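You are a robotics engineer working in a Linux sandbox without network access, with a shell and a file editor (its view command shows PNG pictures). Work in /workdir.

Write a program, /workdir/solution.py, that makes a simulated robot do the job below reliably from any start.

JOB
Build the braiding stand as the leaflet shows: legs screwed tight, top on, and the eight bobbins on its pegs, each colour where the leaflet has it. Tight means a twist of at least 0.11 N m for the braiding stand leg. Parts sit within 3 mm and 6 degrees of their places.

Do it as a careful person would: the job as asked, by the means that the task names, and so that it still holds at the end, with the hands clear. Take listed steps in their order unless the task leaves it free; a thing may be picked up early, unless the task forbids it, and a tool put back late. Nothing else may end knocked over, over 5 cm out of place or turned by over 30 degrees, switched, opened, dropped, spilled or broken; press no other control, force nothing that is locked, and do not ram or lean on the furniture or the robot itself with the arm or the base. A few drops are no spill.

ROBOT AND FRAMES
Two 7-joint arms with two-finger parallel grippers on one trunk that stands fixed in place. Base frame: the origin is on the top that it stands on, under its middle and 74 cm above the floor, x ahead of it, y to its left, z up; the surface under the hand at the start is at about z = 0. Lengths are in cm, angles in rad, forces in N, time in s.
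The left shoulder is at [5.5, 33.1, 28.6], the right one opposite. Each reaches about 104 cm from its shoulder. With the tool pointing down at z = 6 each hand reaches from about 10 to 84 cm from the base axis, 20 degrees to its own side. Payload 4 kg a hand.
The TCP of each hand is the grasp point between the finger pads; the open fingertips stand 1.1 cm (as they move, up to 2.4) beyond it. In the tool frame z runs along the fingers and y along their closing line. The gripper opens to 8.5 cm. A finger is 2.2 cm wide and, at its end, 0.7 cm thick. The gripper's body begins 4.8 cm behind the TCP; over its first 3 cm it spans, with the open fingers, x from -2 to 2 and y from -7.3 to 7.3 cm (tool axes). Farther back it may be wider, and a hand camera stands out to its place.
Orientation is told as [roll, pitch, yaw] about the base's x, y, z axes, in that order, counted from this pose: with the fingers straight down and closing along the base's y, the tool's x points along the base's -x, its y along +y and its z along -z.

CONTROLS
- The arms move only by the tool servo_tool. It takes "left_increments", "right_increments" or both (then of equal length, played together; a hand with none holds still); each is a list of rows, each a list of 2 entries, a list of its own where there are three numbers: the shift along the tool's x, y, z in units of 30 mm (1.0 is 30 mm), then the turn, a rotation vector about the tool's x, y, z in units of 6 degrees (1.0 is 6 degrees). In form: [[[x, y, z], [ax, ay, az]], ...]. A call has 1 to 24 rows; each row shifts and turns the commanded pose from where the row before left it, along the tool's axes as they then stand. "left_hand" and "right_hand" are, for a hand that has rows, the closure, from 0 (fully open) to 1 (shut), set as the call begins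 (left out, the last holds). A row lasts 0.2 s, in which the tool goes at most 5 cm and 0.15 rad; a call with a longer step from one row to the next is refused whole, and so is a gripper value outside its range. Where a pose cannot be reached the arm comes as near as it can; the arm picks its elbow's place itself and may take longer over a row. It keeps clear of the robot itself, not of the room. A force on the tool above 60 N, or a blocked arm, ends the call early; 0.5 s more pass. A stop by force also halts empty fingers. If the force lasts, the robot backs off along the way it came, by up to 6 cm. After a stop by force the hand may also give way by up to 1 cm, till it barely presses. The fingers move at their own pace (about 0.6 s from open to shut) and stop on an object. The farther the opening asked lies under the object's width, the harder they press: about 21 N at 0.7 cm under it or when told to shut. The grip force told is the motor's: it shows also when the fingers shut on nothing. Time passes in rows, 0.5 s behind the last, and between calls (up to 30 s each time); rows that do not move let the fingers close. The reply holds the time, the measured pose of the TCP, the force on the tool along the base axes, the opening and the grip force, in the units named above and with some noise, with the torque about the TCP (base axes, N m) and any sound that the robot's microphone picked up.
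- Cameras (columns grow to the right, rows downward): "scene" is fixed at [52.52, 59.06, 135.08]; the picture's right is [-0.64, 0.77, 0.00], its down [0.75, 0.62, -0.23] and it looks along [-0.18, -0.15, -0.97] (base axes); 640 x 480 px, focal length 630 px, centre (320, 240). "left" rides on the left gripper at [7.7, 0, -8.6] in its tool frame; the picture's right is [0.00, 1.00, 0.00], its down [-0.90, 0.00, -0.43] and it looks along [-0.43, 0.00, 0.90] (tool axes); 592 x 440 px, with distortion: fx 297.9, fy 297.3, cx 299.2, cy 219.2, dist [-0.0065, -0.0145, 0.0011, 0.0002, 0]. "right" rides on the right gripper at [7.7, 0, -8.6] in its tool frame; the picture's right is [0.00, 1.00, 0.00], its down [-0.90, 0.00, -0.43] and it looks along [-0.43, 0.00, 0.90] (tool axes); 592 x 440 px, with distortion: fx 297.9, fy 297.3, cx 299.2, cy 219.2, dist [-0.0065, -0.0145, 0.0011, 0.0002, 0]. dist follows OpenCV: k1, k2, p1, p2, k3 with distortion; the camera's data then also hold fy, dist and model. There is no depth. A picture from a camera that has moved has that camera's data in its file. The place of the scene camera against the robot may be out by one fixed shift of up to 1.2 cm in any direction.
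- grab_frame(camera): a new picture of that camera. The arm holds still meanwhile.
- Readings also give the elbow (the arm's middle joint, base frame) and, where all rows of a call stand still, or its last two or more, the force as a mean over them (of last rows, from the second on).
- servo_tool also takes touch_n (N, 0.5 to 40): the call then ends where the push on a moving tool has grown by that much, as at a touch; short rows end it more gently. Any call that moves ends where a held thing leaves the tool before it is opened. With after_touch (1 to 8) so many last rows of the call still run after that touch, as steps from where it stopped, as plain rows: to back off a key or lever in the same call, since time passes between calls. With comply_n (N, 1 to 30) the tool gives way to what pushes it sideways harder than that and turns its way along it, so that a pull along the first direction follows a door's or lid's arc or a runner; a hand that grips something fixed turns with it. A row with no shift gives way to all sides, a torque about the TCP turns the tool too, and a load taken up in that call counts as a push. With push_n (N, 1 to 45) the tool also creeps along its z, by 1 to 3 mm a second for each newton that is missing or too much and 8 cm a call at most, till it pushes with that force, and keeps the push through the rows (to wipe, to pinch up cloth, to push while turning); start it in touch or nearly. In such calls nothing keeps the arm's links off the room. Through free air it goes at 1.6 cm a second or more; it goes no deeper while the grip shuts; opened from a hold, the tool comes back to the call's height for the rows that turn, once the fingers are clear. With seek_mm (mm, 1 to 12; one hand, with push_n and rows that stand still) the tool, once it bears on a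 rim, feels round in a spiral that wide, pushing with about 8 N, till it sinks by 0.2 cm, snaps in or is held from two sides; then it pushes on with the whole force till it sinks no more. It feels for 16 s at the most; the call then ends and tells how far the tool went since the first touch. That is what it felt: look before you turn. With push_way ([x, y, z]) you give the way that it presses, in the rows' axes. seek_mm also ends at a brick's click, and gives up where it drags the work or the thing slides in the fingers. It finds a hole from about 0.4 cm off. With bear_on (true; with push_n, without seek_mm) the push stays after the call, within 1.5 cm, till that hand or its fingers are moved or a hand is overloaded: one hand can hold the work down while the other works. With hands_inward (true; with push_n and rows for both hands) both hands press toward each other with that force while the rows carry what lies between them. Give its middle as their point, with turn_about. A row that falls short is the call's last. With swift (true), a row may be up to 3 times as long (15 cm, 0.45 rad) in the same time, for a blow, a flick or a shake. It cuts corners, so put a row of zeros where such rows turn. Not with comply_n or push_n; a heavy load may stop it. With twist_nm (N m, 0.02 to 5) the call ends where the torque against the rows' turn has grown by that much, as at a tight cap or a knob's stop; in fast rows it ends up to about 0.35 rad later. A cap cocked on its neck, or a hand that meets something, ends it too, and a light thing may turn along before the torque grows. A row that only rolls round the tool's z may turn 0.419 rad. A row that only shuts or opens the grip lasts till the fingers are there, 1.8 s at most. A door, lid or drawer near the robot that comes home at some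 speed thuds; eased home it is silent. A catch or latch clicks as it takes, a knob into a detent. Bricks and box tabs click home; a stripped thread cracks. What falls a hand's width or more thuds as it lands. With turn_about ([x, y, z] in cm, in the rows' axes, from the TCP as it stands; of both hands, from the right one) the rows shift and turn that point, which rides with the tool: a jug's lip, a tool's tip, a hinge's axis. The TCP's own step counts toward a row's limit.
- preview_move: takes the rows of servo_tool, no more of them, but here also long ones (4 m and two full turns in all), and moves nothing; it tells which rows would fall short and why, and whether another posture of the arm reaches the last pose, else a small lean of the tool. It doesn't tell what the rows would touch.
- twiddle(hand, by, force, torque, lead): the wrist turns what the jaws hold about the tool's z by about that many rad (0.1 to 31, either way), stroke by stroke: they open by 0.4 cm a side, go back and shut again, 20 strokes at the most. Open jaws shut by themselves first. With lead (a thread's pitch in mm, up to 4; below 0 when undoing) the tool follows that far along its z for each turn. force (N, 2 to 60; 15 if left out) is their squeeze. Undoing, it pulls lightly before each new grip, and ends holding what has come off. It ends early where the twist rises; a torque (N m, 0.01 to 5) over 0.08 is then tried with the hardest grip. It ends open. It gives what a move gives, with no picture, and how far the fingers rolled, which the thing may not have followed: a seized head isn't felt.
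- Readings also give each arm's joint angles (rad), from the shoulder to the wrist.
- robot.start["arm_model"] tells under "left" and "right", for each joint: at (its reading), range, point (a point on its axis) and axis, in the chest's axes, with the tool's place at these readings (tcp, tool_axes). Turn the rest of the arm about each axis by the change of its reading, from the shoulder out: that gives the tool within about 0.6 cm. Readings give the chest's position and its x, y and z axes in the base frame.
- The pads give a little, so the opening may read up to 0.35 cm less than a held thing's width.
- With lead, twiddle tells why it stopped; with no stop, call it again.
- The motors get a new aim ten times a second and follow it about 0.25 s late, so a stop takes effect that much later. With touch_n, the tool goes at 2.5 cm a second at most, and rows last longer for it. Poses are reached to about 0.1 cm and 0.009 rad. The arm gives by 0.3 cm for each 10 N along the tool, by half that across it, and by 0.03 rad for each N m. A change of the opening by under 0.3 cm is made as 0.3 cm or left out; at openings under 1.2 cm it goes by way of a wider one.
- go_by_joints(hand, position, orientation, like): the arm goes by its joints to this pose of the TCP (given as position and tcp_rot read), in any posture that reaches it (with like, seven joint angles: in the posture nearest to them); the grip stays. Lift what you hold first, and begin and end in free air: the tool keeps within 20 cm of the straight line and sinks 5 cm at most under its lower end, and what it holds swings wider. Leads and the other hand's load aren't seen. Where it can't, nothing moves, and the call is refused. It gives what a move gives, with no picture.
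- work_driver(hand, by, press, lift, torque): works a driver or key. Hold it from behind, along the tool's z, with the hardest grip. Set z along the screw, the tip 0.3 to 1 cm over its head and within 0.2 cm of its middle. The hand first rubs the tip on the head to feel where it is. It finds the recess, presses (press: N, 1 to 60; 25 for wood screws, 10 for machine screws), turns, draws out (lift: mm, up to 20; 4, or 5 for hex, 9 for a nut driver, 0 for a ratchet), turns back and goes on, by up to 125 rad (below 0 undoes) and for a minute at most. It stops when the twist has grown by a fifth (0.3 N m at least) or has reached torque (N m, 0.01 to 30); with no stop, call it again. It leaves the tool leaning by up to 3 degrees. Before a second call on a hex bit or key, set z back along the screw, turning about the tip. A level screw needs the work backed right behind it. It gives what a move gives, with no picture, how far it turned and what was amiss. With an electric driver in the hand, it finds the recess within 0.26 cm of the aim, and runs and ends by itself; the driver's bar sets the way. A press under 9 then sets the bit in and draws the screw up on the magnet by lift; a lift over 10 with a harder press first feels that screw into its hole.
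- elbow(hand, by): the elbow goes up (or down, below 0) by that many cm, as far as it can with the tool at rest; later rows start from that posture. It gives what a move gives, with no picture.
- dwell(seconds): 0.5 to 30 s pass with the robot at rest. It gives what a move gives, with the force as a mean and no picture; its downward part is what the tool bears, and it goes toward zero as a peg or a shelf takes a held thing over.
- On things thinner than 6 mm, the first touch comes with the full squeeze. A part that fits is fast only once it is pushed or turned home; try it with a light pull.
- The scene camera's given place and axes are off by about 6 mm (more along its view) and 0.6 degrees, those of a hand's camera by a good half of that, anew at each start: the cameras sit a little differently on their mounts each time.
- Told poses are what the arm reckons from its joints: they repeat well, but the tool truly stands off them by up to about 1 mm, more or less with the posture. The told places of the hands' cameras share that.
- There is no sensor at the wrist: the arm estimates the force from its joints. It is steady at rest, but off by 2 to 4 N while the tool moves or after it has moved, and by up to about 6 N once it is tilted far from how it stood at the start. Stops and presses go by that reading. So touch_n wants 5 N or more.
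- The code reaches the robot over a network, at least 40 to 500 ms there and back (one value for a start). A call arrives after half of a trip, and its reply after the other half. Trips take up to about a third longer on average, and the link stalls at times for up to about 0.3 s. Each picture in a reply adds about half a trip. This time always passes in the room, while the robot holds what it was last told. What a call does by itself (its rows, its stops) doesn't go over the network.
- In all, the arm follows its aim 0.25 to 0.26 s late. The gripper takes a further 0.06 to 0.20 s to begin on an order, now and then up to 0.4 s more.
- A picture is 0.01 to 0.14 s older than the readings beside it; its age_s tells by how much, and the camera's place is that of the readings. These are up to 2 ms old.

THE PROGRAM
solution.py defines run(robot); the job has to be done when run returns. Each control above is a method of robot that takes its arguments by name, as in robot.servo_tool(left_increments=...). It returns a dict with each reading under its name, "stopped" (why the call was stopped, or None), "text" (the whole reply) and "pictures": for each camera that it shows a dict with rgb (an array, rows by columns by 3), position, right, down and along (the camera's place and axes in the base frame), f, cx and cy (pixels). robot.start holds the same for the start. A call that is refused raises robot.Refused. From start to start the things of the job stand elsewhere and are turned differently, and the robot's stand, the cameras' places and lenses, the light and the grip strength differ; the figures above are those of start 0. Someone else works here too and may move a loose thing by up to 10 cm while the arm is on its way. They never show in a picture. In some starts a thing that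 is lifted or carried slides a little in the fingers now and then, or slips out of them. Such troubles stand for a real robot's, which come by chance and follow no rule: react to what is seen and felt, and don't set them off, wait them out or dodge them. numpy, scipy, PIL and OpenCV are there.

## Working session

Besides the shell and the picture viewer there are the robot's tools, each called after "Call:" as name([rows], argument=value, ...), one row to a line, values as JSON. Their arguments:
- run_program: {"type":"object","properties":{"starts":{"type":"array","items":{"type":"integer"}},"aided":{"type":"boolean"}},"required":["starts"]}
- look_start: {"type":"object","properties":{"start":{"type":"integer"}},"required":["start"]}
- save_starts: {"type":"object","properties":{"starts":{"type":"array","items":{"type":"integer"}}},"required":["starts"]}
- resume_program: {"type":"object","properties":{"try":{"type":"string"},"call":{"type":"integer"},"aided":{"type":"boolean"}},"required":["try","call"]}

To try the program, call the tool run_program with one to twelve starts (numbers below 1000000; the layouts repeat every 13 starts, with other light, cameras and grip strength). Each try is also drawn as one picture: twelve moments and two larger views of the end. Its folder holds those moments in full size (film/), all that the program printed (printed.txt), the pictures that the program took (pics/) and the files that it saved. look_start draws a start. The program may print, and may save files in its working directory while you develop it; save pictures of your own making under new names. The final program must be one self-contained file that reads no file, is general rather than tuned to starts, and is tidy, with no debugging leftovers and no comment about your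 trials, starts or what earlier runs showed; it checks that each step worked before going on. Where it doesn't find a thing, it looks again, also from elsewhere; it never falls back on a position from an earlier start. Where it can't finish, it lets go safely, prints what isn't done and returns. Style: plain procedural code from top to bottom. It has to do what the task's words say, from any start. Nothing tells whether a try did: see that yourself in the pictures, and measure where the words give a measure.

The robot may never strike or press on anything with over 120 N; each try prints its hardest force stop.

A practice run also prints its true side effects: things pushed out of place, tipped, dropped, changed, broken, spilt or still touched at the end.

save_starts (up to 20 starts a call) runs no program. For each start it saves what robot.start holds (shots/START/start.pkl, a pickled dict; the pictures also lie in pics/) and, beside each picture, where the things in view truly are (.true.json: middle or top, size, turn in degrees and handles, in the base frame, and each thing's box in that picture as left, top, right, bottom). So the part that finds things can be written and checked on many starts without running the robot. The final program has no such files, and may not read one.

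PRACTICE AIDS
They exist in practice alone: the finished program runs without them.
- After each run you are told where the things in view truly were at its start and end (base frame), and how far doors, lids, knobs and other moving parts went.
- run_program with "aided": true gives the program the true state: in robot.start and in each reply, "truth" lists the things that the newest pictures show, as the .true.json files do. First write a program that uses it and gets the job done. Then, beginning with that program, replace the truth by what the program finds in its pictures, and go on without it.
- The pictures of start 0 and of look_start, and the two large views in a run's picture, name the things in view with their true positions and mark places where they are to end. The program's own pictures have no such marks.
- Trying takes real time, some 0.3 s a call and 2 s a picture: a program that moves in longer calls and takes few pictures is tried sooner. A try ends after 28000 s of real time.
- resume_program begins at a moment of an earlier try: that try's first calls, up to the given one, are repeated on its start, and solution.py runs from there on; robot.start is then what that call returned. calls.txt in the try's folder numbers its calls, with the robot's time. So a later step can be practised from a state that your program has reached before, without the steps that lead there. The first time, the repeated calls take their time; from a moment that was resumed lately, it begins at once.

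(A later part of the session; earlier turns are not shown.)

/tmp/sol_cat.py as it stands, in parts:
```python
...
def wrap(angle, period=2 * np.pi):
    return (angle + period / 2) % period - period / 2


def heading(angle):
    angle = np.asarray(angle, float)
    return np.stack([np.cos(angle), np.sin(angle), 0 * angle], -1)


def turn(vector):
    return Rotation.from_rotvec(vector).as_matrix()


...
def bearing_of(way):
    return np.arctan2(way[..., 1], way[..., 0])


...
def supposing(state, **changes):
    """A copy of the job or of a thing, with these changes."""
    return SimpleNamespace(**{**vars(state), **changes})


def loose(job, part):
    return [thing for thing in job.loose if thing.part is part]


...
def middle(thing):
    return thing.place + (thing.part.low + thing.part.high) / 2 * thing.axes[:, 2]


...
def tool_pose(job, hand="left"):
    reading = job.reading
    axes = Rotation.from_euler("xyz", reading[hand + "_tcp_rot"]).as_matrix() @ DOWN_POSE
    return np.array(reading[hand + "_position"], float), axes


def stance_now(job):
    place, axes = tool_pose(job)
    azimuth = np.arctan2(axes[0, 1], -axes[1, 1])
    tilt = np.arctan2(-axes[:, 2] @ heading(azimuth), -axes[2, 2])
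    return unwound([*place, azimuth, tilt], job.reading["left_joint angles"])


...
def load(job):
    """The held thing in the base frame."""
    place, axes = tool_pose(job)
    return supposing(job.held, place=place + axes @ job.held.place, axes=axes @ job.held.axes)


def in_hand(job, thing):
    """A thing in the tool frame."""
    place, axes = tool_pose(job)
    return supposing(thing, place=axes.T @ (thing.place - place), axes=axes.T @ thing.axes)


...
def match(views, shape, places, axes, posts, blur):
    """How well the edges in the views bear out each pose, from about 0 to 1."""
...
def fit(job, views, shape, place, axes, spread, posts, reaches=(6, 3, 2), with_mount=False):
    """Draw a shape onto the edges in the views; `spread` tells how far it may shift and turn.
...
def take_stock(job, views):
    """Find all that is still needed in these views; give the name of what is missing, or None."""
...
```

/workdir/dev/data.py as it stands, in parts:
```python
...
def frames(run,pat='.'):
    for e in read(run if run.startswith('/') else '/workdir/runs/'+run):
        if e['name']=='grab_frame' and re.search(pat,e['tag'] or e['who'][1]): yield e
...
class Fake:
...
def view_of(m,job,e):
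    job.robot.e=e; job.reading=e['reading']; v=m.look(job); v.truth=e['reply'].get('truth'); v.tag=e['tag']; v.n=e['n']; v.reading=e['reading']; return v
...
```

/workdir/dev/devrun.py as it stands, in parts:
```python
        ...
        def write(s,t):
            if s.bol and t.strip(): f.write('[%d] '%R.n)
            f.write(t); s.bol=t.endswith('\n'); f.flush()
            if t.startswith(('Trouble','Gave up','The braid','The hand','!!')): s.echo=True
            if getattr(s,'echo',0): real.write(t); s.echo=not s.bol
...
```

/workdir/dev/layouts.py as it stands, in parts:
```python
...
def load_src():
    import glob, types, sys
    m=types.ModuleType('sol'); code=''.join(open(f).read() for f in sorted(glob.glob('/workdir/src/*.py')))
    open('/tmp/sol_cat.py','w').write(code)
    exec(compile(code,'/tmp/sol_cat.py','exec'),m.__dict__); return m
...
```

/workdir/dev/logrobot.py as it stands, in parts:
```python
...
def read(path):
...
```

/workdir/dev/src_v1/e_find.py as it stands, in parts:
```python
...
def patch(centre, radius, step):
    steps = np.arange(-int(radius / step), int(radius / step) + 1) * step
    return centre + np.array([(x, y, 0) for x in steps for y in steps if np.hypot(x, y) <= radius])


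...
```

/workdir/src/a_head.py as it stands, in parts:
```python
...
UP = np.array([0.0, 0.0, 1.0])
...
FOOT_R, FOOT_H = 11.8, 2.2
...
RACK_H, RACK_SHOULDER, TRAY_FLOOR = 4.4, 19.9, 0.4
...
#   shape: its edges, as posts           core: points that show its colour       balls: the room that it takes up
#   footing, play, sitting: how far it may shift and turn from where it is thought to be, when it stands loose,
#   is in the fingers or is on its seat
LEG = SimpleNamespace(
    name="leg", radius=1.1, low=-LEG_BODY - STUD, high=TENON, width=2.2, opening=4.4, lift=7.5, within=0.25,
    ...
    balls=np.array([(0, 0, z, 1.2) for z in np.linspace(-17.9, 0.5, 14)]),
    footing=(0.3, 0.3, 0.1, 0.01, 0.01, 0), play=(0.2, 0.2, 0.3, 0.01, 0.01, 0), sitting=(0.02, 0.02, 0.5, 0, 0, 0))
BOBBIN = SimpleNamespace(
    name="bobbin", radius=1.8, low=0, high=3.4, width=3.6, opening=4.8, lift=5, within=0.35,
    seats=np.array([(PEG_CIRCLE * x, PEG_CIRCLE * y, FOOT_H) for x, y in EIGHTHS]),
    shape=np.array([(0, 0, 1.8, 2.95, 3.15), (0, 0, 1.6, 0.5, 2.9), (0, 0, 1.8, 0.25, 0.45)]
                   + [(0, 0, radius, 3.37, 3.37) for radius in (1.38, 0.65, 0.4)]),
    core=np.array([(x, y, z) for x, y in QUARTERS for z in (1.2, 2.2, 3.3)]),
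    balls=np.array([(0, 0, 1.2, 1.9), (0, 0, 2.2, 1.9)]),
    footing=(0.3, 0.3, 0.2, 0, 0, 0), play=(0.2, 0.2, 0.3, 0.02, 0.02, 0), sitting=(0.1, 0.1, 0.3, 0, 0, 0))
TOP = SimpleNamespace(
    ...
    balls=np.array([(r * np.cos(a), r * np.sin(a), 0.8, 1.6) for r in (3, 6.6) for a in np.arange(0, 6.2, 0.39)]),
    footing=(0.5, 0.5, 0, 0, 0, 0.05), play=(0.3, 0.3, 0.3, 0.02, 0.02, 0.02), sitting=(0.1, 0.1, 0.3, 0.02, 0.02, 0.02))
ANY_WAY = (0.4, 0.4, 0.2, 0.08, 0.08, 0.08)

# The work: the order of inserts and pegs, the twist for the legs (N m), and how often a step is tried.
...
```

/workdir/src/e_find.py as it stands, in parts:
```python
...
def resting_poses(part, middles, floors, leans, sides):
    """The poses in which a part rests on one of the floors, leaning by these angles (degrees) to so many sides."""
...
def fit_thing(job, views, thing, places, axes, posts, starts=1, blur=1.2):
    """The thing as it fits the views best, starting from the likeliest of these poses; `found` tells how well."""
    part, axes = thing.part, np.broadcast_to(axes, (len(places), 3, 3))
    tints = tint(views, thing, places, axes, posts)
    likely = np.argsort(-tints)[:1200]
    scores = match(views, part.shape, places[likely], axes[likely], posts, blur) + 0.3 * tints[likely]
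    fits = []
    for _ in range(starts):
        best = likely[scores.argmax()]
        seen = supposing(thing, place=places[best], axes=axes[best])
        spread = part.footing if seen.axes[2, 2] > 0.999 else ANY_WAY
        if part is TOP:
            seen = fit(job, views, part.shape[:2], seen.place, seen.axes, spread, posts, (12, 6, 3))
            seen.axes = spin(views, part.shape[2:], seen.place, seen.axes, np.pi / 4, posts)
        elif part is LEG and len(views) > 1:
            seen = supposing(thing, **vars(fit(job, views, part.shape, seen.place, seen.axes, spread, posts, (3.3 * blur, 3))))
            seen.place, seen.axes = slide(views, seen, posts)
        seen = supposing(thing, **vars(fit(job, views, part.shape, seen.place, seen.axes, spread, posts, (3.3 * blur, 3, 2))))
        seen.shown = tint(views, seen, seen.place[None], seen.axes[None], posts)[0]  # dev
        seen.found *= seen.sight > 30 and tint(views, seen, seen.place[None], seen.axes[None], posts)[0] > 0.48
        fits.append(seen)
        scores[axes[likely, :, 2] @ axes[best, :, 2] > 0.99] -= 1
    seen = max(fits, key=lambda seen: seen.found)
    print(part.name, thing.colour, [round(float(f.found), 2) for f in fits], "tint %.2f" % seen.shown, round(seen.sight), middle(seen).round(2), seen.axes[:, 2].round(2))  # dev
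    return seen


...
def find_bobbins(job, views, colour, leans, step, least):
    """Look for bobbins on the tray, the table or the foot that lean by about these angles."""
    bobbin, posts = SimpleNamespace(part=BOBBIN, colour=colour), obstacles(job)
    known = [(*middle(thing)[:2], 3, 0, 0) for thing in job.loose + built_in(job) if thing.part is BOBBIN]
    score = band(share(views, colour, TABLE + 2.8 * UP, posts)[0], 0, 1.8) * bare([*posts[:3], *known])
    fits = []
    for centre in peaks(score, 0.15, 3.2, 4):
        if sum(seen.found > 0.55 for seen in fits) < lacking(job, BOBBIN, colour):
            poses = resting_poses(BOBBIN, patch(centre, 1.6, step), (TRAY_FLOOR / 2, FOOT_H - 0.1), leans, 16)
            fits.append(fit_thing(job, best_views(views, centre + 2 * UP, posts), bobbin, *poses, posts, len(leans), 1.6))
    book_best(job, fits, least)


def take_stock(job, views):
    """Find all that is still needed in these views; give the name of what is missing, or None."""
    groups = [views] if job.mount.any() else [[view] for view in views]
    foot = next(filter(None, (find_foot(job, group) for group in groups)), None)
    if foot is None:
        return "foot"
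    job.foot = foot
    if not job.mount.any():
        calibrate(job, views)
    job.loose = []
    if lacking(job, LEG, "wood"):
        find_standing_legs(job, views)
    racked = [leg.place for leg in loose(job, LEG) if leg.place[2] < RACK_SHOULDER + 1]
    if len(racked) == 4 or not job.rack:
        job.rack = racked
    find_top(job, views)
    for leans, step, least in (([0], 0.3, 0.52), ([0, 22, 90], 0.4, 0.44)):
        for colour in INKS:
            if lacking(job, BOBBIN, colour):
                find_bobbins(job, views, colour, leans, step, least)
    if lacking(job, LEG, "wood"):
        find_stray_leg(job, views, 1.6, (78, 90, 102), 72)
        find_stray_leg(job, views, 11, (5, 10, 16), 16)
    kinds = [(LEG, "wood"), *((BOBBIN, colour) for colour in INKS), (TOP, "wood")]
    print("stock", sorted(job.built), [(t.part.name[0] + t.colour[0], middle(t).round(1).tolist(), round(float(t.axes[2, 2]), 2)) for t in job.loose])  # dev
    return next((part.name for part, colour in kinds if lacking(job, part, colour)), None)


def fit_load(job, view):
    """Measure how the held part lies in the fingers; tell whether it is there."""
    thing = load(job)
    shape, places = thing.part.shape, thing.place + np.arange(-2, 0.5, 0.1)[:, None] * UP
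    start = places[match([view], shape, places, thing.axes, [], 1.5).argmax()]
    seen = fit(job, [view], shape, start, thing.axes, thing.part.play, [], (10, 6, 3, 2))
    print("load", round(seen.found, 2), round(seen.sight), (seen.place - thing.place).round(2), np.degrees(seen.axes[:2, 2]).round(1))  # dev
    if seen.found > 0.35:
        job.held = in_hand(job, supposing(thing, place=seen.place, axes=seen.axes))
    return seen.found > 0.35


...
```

```bash
cd /workdir; cat dev/layouts.py | head -20; cat dev/t_stock.py; cp -r src dev/src_v2a; python - <<'E'
import pickle
s=pickle.load(open('/workdir/runs/021_start603/states.pk','rb')); print({k:v[0] for k,v in s.items()})
E
```

```text
import json, pickle, numpy as np
from types import SimpleNamespace as NS
def load_src():
    import glob, types, sys
    m=types.ModuleType('sol'); code=''.join(open(f).read() for f in sorted(glob.glob('/workdir/src/*.py')))
    open('/tmp/sol_cat.py','w').write(code)
    exec(compile(code,'/tmp/sol_cat.py','exec'),m.__dict__); return m
def rot(a): a=np.radians(a); return np.array([[np.cos(a),-np.sin(a)],[np.sin(a),np.cos(a)]])
def layout(s):
    th={}
    for c in ['scene','left','right']:
        for t in json.load(open(f'/workdir/shots/{s%13}/pics/000_{c}.true.json'))['things']: th[(t['name'],tuple(t['centre']))]=t
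    g=lambda n:[t for t in th.values() if t['name']==n]
    f=g('braiding stand foot')[0]; tp=g('braiding stand top')[0]; tr=g('bobbin tray')[0]
    legs=[np.array(t['centre'][:2]) for t in g('braiding stand leg')]
    if len(legs)<4:
        r=g('stand leg rack')[0]; legs=[np.array(r['centre'][:2])+rot(r['yaw'])@[a,b] for a in(-3.2,3.2) for b in(-3.2,3.2)]
    cols=[('yellow',-9.9,-3.3),('red',-3.3,-3.3),('red',3.3,-3.3),('blue',9.9,-3.3),('green',-9.9,3.3),('blue',-3.3,3.3),('yellow',3.3,3.3),('green',9.9,3.3)]
    bob=[NS(colour=c,at=np.array([*(np.array(tr['centre'][:2])+rot(tr['yaw']-90)@[a,b]),3.8])) for c,a,b in cols]
    return NS(shoulder=np.array([6,33,28.6]),foot=np.array([*f['centre'][:2],np.radians(f['yaw']-90)]),top=np.array([*tp['centre'][:2],np.radians(tp['yaw']-90)]),
from data import *
import io,contextlib
m=load_src()
NAMES={'leg':'stand leg','bobbin':'braiding bobbin','top':'stand top'}
def report(job,V,extra=()):
    tr={}
    for t in [t for v in V for t in v.truth]+list(extra): tr[(t['name'],tuple(t['centre']))]=t
    tr=list(tr.values()); out=[]
    f=named(tr,'stand foot')[0]; out.append('foot %.2f %.1f'%(np.linalg.norm(np.array(f['centre'][:2])-job.foot.place[:2]),np.degrees(m.wrap(np.radians(f['yaw'])-m.bearing_of(job.foot.axes[:,0]),np.pi/2))))
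    for part in (m.TOP,m.LEG,m.BOBBIN):
        ts=[t for t in named(tr,NAMES[part.name]) if t['centre'][2]>-5]; used=set(); errs=[]
        for th in m.loose(job,part):
            d=[np.linalg.norm(np.array(t['centre'])-m.middle(th)) for t in ts]; k=int(np.argmin(d)); tilt=np.degrees(np.arccos(np.clip(th.axes[2,2],-1,1)))
            dt=abs(tilt-ts[k]['tilt']); 
            if part is m.BOBBIN or part is m.TOP: dt=min(dt,abs(180-tilt-ts[k]['tilt']))
            if d[k]<1.5: used.add(k)
            if d[k]>0.35 or dt>3 or ts[k]['tilt'] not in(0,180): out.append('%s[%s d=%.2f tilt %.0f/%.0f q=%.2f]'%('BAD ' if d[k]>0.5 or dt>5 else '',part.name,d[k],tilt,ts[k]['tilt'],th.found))
            else: errs.append((d[k],th.found))
        if errs: out.append('%s x%d %.2f q>=%.2f'%(part.name,len(errs),max(e[0] for e in errs),min(e[1] for e in errs)))
        for k,t in enumerate(ts):
            if k not in used: out.append('MISSED %s %s tilt %s'%(part.name,t['centre'],t['tilt']))
    return ' | '.join(out)
def first(r):
    job=newjob()
    if r.startswith('019'): es=list(frames(r,'first')); S=[e for e in es if e['who'][1]=='survey']; C=[e for e in es if e['who'][1]!='survey']
    elif r.startswith(('012','013')): view_of(m,job,next(frames(r,'survey1'))); S=list(frames(r,'^survey$')); C=list(frames(r,'calib'))
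    else: S=list(frames(r,'^survey$'))[:4]; C=list(frames(r,'get_bearings'))
    V=[view_of(m,job,e) for e in S]; t=time.time(); miss=m.take_stock(job,V); t=time.time()-t
    rep='%s %s t=%.1f %s'%(r,miss,t,report(job,V))
    m.calibrate(job,V+[view_of(m,job,e) for e in C]); job.plan=PLAN
    return job,rep
if __name__=='__main__':
    mode=sys.argv[1]; verbose=len(sys.argv)==3
    runs=sys.argv[2:] or ['019_start%d'%s for s in range(500,512)]
    if runs==['old']: runs=R13+['014_start%d'%s for s in range(300,312)]; verbose=False
    for r in runs:
        with contextlib.redirect_stdout(sys.stdout if verbose else io.StringIO()):
            try:
                job,rep=first(r)
                if mode=='after':
                    es=list(frames(r,'after')); V=[view_of(m,job,e) for e in es[:-1]]; t=time.time(); miss=m.take_stock(job,V)
                    rep='%s %s t=%.1f %s'%(r,miss,time.time()-t,report(job,V,es[-1]['reply']['truth']))
            except Exception as e:
                import traceback; rep=r+' '+traceback.format_exc()[-700:]
        print(rep,flush=True)
{('get_bearings',): 2, ('read_leaflet',): 17, ('draw_foot',): 19, ('mount_leg', 1): 28, ('mount_leg', 0): 58, ('mount_leg', 2): 89, ('mount_leg', 3): 118, ('mount_bobbin', 4): 147, ('mount_bobbin', 3): 170, ('mount_bobbin', 2): 191, ('mount_bobbin', 1): 210, ('mount_bobbin', 0): 230, ('mount_bobbin', 7): 273, ('mount_bobbin', 6): 291, ('mount_bobbin', 5): 314, ('mount_top', 0): 363}
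```

```bash
cd /workdir; export OMP_NUM_THREADS=1; cat >> dev/data.py <<'E'
import pickle
def states(m,run):
    out={}
    for k,(n,b) in pickle.load(open('/workdir/runs/%s/states.pk'%run,'rb')).items():
        job=NS(**pickle.loads(b)); job.robot=Fake()
        for t in job.loose+([job.held] if job.held else []): t.part={'leg':m.LEG,'bobbin':m.BOBBIN,'top':m.TOP}[t.part.name]
        out[k]=(n,job)
    return out
R21=['021_start%d'%s for s in range(600,612)]
def later_surveys(m,run):
    """(n, job before take_stock, frames) for each later survey"""
    out=open('/workdir/runs/%s/out.txt'%run).read(); st=states(m,run); es=list(frames(run,'^survey$'))
    for n,built in re.findall(r'\[(\d+)\] stock (\[.*?\]) \[',out):
        n=int(n)
        if n<20: continue
        job=m.supposing(max((s for s in st.values() if s[0]<=n),key=lambda s:s[0])[1]); job.built=set(eval(built))
        fr=[e for e in es if n-9<=e['n']<=n]
        yield n,job,fr
E
cat > dev/t_lying.py <<'E'
from data import *
import io,contextlib
m=load_src()
for a in sys.argv[1:]: exec(a,vars(m))
errs=[]
for run in R21:
    seen=set()
    for n,job,fr in later_surveys(m,run):
        tr={tuple(t['centre']):t for e in fr for t in e['reply']['truth'] if t['name'].endswith('braiding bobbin') and 5<t['tilt']<175}
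        if not tr or len(fr)!=4: continue
        key=tuple(np.round(list(tr)[0]))
        if sum(k[0]==key for k in seen)>=2: continue
        seen.add((key,n))
        V=[view_of(m,job,e) for e in fr]
        with contextlib.redirect_stdout(io.StringIO()): miss=m.take_stock(job,V)
        for c,t in tr.items():
            b=min(m.loose(job,m.BOBBIN),key=lambda b:np.linalg.norm(m.middle(b)-c)); d=m.middle(b)-c
            print(run[-3:],n,miss,c,t['tilt'],d.round(2),'tilt %.0f'%np.degrees(np.arccos(abs(b.axes[2,2]))),'yaw %.0f'%np.degrees(m.wrap(m.bearing_of(b.axes[:,2])-np.radians(t['yaw'])-np.pi/2,np.pi)),'q %.2f'%b.found,flush=True); errs.append(np.linalg.norm(d))
print('mean',np.mean(errs).round(2),'max',np.max(errs).round(2))
E
cd dev; (python t_lying.py > /tmp/l1.txt 2>&1 &  python t_lying.py "BOBBIN.shape=np.vstack([BOBBIN.shape,[(0,0,r,0.03,0.03) for r in (1.38,0.65,0.4)]])" > /tmp/l2.txt 2>&1; wait); paste /tmp/l1.txt <(cut -d')' -f2 /tmp/l2.txt)
```

```text
600 175 None (17.4, 46.3, 1.8) 90 [-0.09  0.06 -0.19] tilt 83 yaw 2 q 0.68	 90 [-0.1   0.07 -0.19] tilt 84 yaw 2 q 0.67
600 222 None (23.6, 50.7, 2.6) 74 [ 0.14  0.07 -0.44] tilt 85 yaw -17 q 0.55	 74 [ 0.14  0.09 -0.26] tilt 84 yaw -17 q 0.51
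600 233 None (23.6, 50.7, 2.6) 74 [ 0.08  0.03 -0.21] tilt 82 yaw -18 q 0.54	 74 [ 0.11  0.08 -0.27] tilt 82 yaw -18 q 0.54
601 174 None (30.2, 66.2, 2.2) 90 [ 0.13  0.04 -0.38] tilt 84 yaw 1 q 0.56	 90 [ 0.11  0.02 -0.32] tilt 83 yaw 0 q 0.51
601 212 None (30.5, 66.4, 2.2) 90 [ 0.28  0.76 -0.6 ] tilt 82 yaw 1 q 0.55	 90 [ 0.33  0.83 -0.59] tilt 82 yaw 1 q 0.51
603 254 None (43.7, 37.7, 1.8) 90 [-0.03  0.05  0.08] tilt 88 yaw -1 q 0.69	 90 [-0.01  0.07  0.07] tilt 88 yaw -1 q 0.67
603 336 None (31.0, 47.2, 1.8) 90 [-0.09  0.15  0.32] tilt 86 yaw 0 q 0.58	 90 [-0.09  0.14  0.31] tilt 86 yaw 0 q 0.57
604 268 None (14.0, 66.2, 2.2) 90 [ 0.03  0.12 -0.15] tilt 86 yaw -2 q 0.64	 90 [ 0.02  0.1  -0.12] tilt 86 yaw -2 q 0.63
604 302 None (40.7, 37.6, 4.0) 90 [0.01 0.11 0.07] tilt 89 yaw -3 q 0.51	 90 [0.07 0.04 0.01] tilt 89 yaw -3 q 0.54
604 388 None (5.1, 53.9, 1.8) 90 [ 0.11 -0.12 -0.26] tilt 83 yaw -8 q 0.57	 90 [ 0.14 -0.15 -0.26] tilt 83 yaw -8 q 0.64
604 414 None (23.4, 65.3, 2.2) 90 [ 0.07 -0.03 -0.03] tilt 88 yaw -0 q 0.62	 90 [ 0.06  0.04 -0.12] tilt 88 yaw -0 q 0.56
604 445 None (23.3, 65.4, 2.2) 90 [ 0.04  0.01 -0.05] tilt 89 yaw 0 q 0.61	 90 [ 0.02  0.07 -0.14] tilt 88 yaw 0 q 0.57
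605 306 None (35.8, 60.9, 2.2) 90 [-0.05  0.17 -0.44] tilt 87 yaw 1 q 0.56	 90 [-0.03  0.13 -0.42] tilt 86 yaw 1 q 0.56
606 199 None (12.1, 51.4, 1.8) 90 [-0.05  0.1  -0.12] tilt 89 yaw 5 q 0.62	 90 [-0.01  0.07 -0.06] tilt 90 yaw 5 q 0.62
607 172 None (21.8, 55.5, 2.2) 90 [-0.06  0.08 -0.29] tilt 86 yaw 2 q 0.58	 90 [-0.08  0.09 -0.42] tilt 85 yaw 2 q 0.60
607 207 None (21.8, 55.5, 2.2) 90 [-0.11  0.14 -0.39] tilt 88 yaw 2 q 0.58	 90 [-0.09  0.12 -0.42] tilt 86 yaw 1 q 0.60
608 206 None (19.4, 38.8, 4.0) 90 [ 0.14 -0.23  0.04] tilt 87 yaw 4 q 0.65	 90 [ 0.19 -0.04 -0.04] tilt 87 yaw 3 q 0.61
608 225 None (41.8, 41.2, 1.8) 90 [-0.01  0.05  0.02] tilt 86 yaw -1 q 0.64	 90 [0.01 0.05 0.02] tilt 87 yaw -1 q 0.64
608 368 None (3.0, 55.4, 1.8) 90 [0.08 0.08 0.08] tilt 88 yaw -4 q 0.65	 90 [0.06 0.07 0.06] tilt 88 yaw -4 q 0.66
610 195 None (10.7, 38.1, 1.8) 90 [ 0.05 -0.11 -0.1 ] tilt 84 yaw 2 q 0.59	 90 [ 0.07 -0.12 -0.09] tilt 85 yaw 2 q 0.57
610 206 None (10.7, 38.1, 1.8) 90 [ 0.02 -0.13 -0.28] tilt 82 yaw 0 q 0.61	 90 [ 0.02 -0.12 -0.32] tilt 82 yaw 0 q 0.57
mean 0.28 max 1.01	mean 0.28 max 1.07
```

```bash
cd /workdir; export OMP_NUM_THREADS=1; python - <<'E'
import re
def sub(f,a,b):
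    s=open('src/'+f).read(); assert s.count(a)==1,(f,a,s.count(a)); open('src/'+f,'w').write(s.replace(a,b))
sub('a_head.py','''#   footing, play, sitting: how far it may shift and turn from where it is thought to be, when it stands loose,
#   is in the fingers or is on its seat
''','''#   footing, toppled, play, sitting: how far it may shift and turn from where it is thought to be,
#   when it stands loose, leans or lies, is in the fingers or is on its seat
''')
sub('a_head.py','''    footing=(0.3, 0.3, 0.1, 0.01, 0.01, 0), play=(0.2, 0.2, 0.3, 0.01, 0.01, 0), sitting=(0.02, 0.02, 0.5, 0, 0, 0))''',
'''    footing=(0.3, 0.3, 0.1, 0.01, 0.01, 0), toppled=(0.4, 0.4, 0.2, 0.08, 0.08, 0.08),
    play=(0.2, 0.2, 0.3, 0.01, 0.01, 0), sitting=(0.02, 0.02, 0.5, 0, 0, 0))''')
sub('a_head.py','''    footing=(0.3, 0.3, 0.2, 0, 0, 0), play=(0.2, 0.2, 0.3, 0.02, 0.02, 0), sitting=(0.1, 0.1, 0.3, 0, 0, 0))''',
'''    footing=(0.3, 0.3, 0.2, 0, 0, 0), toppled=(0.4, 0.4, 0.05, 0, 0, 0.08),
    play=(0.2, 0.2, 0.3, 0.02, 0.02, 0), sitting=(0.1, 0.1, 0.3, 0, 0, 0))''')
sub('a_head.py','''    footing=(0.5, 0.5, 0, 0, 0, 0.05), play=(0.3, 0.3, 0.3, 0.02, 0.02, 0.02), sitting=(0.1, 0.1, 0.3, 0.02, 0.02, 0.02))
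ANY_WAY = (0.4, 0.4, 0.2, 0.08, 0.08, 0.08)
''','''    footing=(0.5, 0.5, 0, 0, 0, 0.05), toppled=(0.4, 0.4, 0.2, 0.08, 0.08, 0.08),
    play=(0.3, 0.3, 0.3, 0.02, 0.02, 0.02), sitting=(0.1, 0.1, 0.3, 0.02, 0.02, 0.02))
''')
sub('e_find.py','else ANY_WAY','else part.toppled')
sub('e_find.py','([0, 22, 90], 0.4, 0.44)','([0, 22, 70, 90], 0.4, 0.44)')
sub('e_find.py','''            poses = resting_poses(BOBBIN, patch(centre, 1.6, step), (TRAY_FLOOR / 2, FOOT_H - 0.1), leans, 16)
''','''            in_tray = not job.tray or np.linalg.norm((job.tray - centre)[:, :2], axis=1).min() < 5.3
            poses = resting_poses(BOBBIN, patch(centre, 1.6, step), (TRAY_FLOOR * in_tray, FOOT_H), leans, 16)
''')
sub('e_find.py','''    shape, places = thing.part.shape, thing.place + np.arange(-2, 0.5, 0.1)[:, None] * UP
    start = places[match([view], shape, places, thing.axes, [], 1.5).argmax()]
    seen = fit(job, [view], shape, start, thing.axes, thing.part.play, [], (10, 6, 3, 2))
''','''    side = heading(stance_now(job)[3])
    slides = np.array([out * side + up * UP for out in np.arange(-1.2, 1.3, 0.1) for up in np.arange(-2, 1.3, 0.2)])
    scores = match([view], thing.part.shape, thing.place + slides, thing.axes, [], 1.5)
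    start = thing.place + slides[(scores - 0.03 * np.linalg.norm(slides, axis=1)).argmax()]
    seen = fit(job, [view], thing.part.shape, start, thing.axes, thing.part.play, [], (10, 6, 3, 2))
''')
E
cd dev; python t_lying.py
```

```text
600 175 None (17.4, 46.3, 1.8) 90 [-0.04  0.16 -0.01] tilt 90 yaw 1 q 0.61
600 222 None (23.6, 50.7, 2.6) 74 [-0.13 -0.06  0.06] tilt 70 yaw -17 q 0.56
600 233 None (23.6, 50.7, 2.6) 74 [-0.07 -0.1   0.07] tilt 70 yaw -17 q 0.58
601 174 None (30.2, 66.2, 2.2) 90 [ 0.12 -0.04  0.02] tilt 90 yaw -1 q 0.46
601 212 None (30.5, 66.4, 2.2) 90 [ 0.12 -0.11  0.04] tilt 90 yaw -1 q 0.51
603 254 None (43.7, 37.7, 1.8) 90 [0.01 0.07 0.01] tilt 90 yaw -1 q 0.64
603 336 None (31.0, 47.2, 1.8) 90 [0.12 0.03 0.01] tilt 90 yaw 0 q 0.53
604 268 None (14.0, 66.2, 2.2) 90 [-0.08 -0.   -0.01] tilt 90 yaw -0 q 0.60
604 302 None (40.7, 37.6, 4.0) 90 [0.03 0.09 0.03] tilt 90 yaw -4 q 0.50
604 388 None (5.1, 53.9, 1.8) 90 [ 0.21 -0.07 -0.  ] tilt 90 yaw -9 q 0.54
604 414 None (23.4, 65.3, 2.2) 90 [ 0.07 -0.06  0.02] tilt 90 yaw 1 q 0.61
604 445 None (23.3, 65.4, 2.2) 90 [ 0.04 -0.02  0.01] tilt 90 yaw 1 q 0.63
605 306 None (35.8, 60.9, 2.2) 90 [-0.07  0.08 -0.01] tilt 90 yaw 2 q 0.46
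606 199 None (12.1, 51.4, 1.8) 90 [0.08 0.12 0.  ] tilt 90 yaw -4 q 0.58
607 172 None (21.8, 55.5, 2.2) 90 [ 0.09 -0.07  0.01] tilt 90 yaw 1 q 0.55
607 207 None (21.8, 55.5, 2.2) 90 [ 0.12 -0.06  0.  ] tilt 90 yaw 2 q 0.55
608 206 None (19.4, 38.8, 4.0) 90 [ 0.19 -0.08  0.01] tilt 90 yaw 3 q 0.61
608 225 None (41.8, 41.2, 1.8) 90 [ 0.02  0.06 -0.01] tilt 90 yaw -2 q 0.61
608 368 None (3.0, 55.4, 1.8) 90 [0.02 0.07 0.  ] tilt 90 yaw -4 q 0.64
610 195 None (10.7, 38.1, 1.8) 90 [ 0.05 -0.08 -0.01] tilt 90 yaw 1 q 0.56
610 206 None (10.7, 38.1, 1.8) 90 [ 0.09 -0.19 -0.01] tilt 90 yaw 1 q 0.51
mean 0.13 max 0.22
```

```bash
cd /workdir; export OMP_NUM_THREADS=1; sed -i 's/(\[0, 22, 70, 90\], 0.4, 0.44)/([0, 22, 70, 90], 0.4, 0.4)/' src/e_find.py; cat > dev/t_load.py <<'E'
from data import *
import io,contextlib,time
m=load_src()
for a in sys.argv[2:]: exec(a,vars(m))
rng=np.random.default_rng(0); res={'leg':[],'bobbin':[],'top':[]}; T=[]
for run in R21[int(sys.argv[1])::2]:
    st=states(m,run); last=None
    for e in frames(run,'see_foot'):
        if 'line_up' not in e['who']: continue
        part={'start_leg':m.LEG,'mount_bobbin':m.BOBBIN,'mount_top':m.TOP}[[w for w in e['who'] if w in('start_leg','mount_bobbin','mount_top')][0]]
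        job=m.supposing(max((s for s in st.values() if s[0]<=e['n']),key=lambda s:s[0])[1])
        if last is not None and e['n']-last<6: continue
        last=e['n']; v=view_of(m,job,e); p,_=m.tool_pose(job)
        ts=[t for t in v.truth if t['name'].endswith({'leg':'stand leg','bobbin':'braiding bobbin','top':'stand top'}[part.name])]
        t=min(ts,key=lambda t:np.linalg.norm(np.array(t['centre'][:2])-p[:2])+0.3*abs(t['centre'][2]-p[2]))
        c=np.array(t['centre'])
        if np.linalg.norm((c-p)[:2])>(6 if part is m.TOP else 2.6): continue
        place=c-(part.low+part.high)/2*m.UP; axes=m.turn([0,0,np.radians(t['yaw'])])
        for k in range(2):
            off=rng.uniform(-.8,.8)*m.heading(m.stance_now(job)[3])+rng.uniform(-.8,1.3)*m.UP
            if part is not m.BOBBIN: off[:2]*=0.4
            job.held=m.in_hand(job,NS(part=part,colour='wood',place=place+off,axes=axes)); buf=io.StringIO(); t0=time.time()
            with contextlib.redirect_stdout(buf): ok=m.fit_load(job,v)
            T.append(time.time()-t0); d=m.middle(m.load(job))-c; q=float(buf.getvalue().split()[1]); res[part.name].append((np.hypot(*d[:2]),d[2],q))
            if not ok or np.hypot(*d[:2])>0.25 or abs(d[2])>0.4: print(run[-3:],e['n'],part.name,ok,'tilt',t['tilt'],'off',off.round(2),'err',d.round(2),q,flush=True)
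for k,a in res.items(): a=np.array(a); print(k,len(a),'xy',np.percentile(a[:,0],[50,90,100]).round(2),'z',np.percentile(a[:,1],[0,50,100]).round(2),'q',np.percentile(a[:,2],[0,10,50]).round(2))
print('time',np.mean(T).round(2))
E
cd dev; (python t_load.py 0 > /tmp/l1.txt 2>&1 &  python t_load.py 1 > /tmp/l2.txt 2>&1; wait); tail -n 25 /tmp/l1.txt /tmp/l2.txt
```

```text
==> /tmp/l1.txt <==
leg 48 xy [0.09 0.15 0.17] z [-0.09  0.02  0.2 ] q [0.53 0.57 0.62]
bobbin 74 xy [0.1  0.18 0.22] z [-0.14  0.09  0.2 ] q [0.66 0.81 0.86]
top 8 xy [0.04 0.09 0.09] z [0.05 0.06 0.12] q [0.79 0.79 0.83]
time 0.06

==> /tmp/l2.txt <==
601 130 leg True tilt 1 off [ 0.18  0.15 -0.73] err [0.17 0.07 0.43] 0.64
601 130 leg True tilt 1 off [ 0.11  0.09 -0.43] err [0.15 0.05 0.4 ] 0.65
611 127 leg True tilt 0 off [0.2  0.18 0.81] err [0.52 0.42 1.98] 0.44
leg 48 xy [0.08 0.16 0.66] z [-0.12  0.03  1.98] q [0.44 0.57 0.64]
bobbin 70 xy [0.1  0.18 0.23] z [-0.08  0.1   0.2 ] q [0.71 0.8  0.85]
top 8 xy [0.09 0.13 0.13] z [-0.02  0.02  0.08] q [0.74 0.74 0.82]
time 0.07
```

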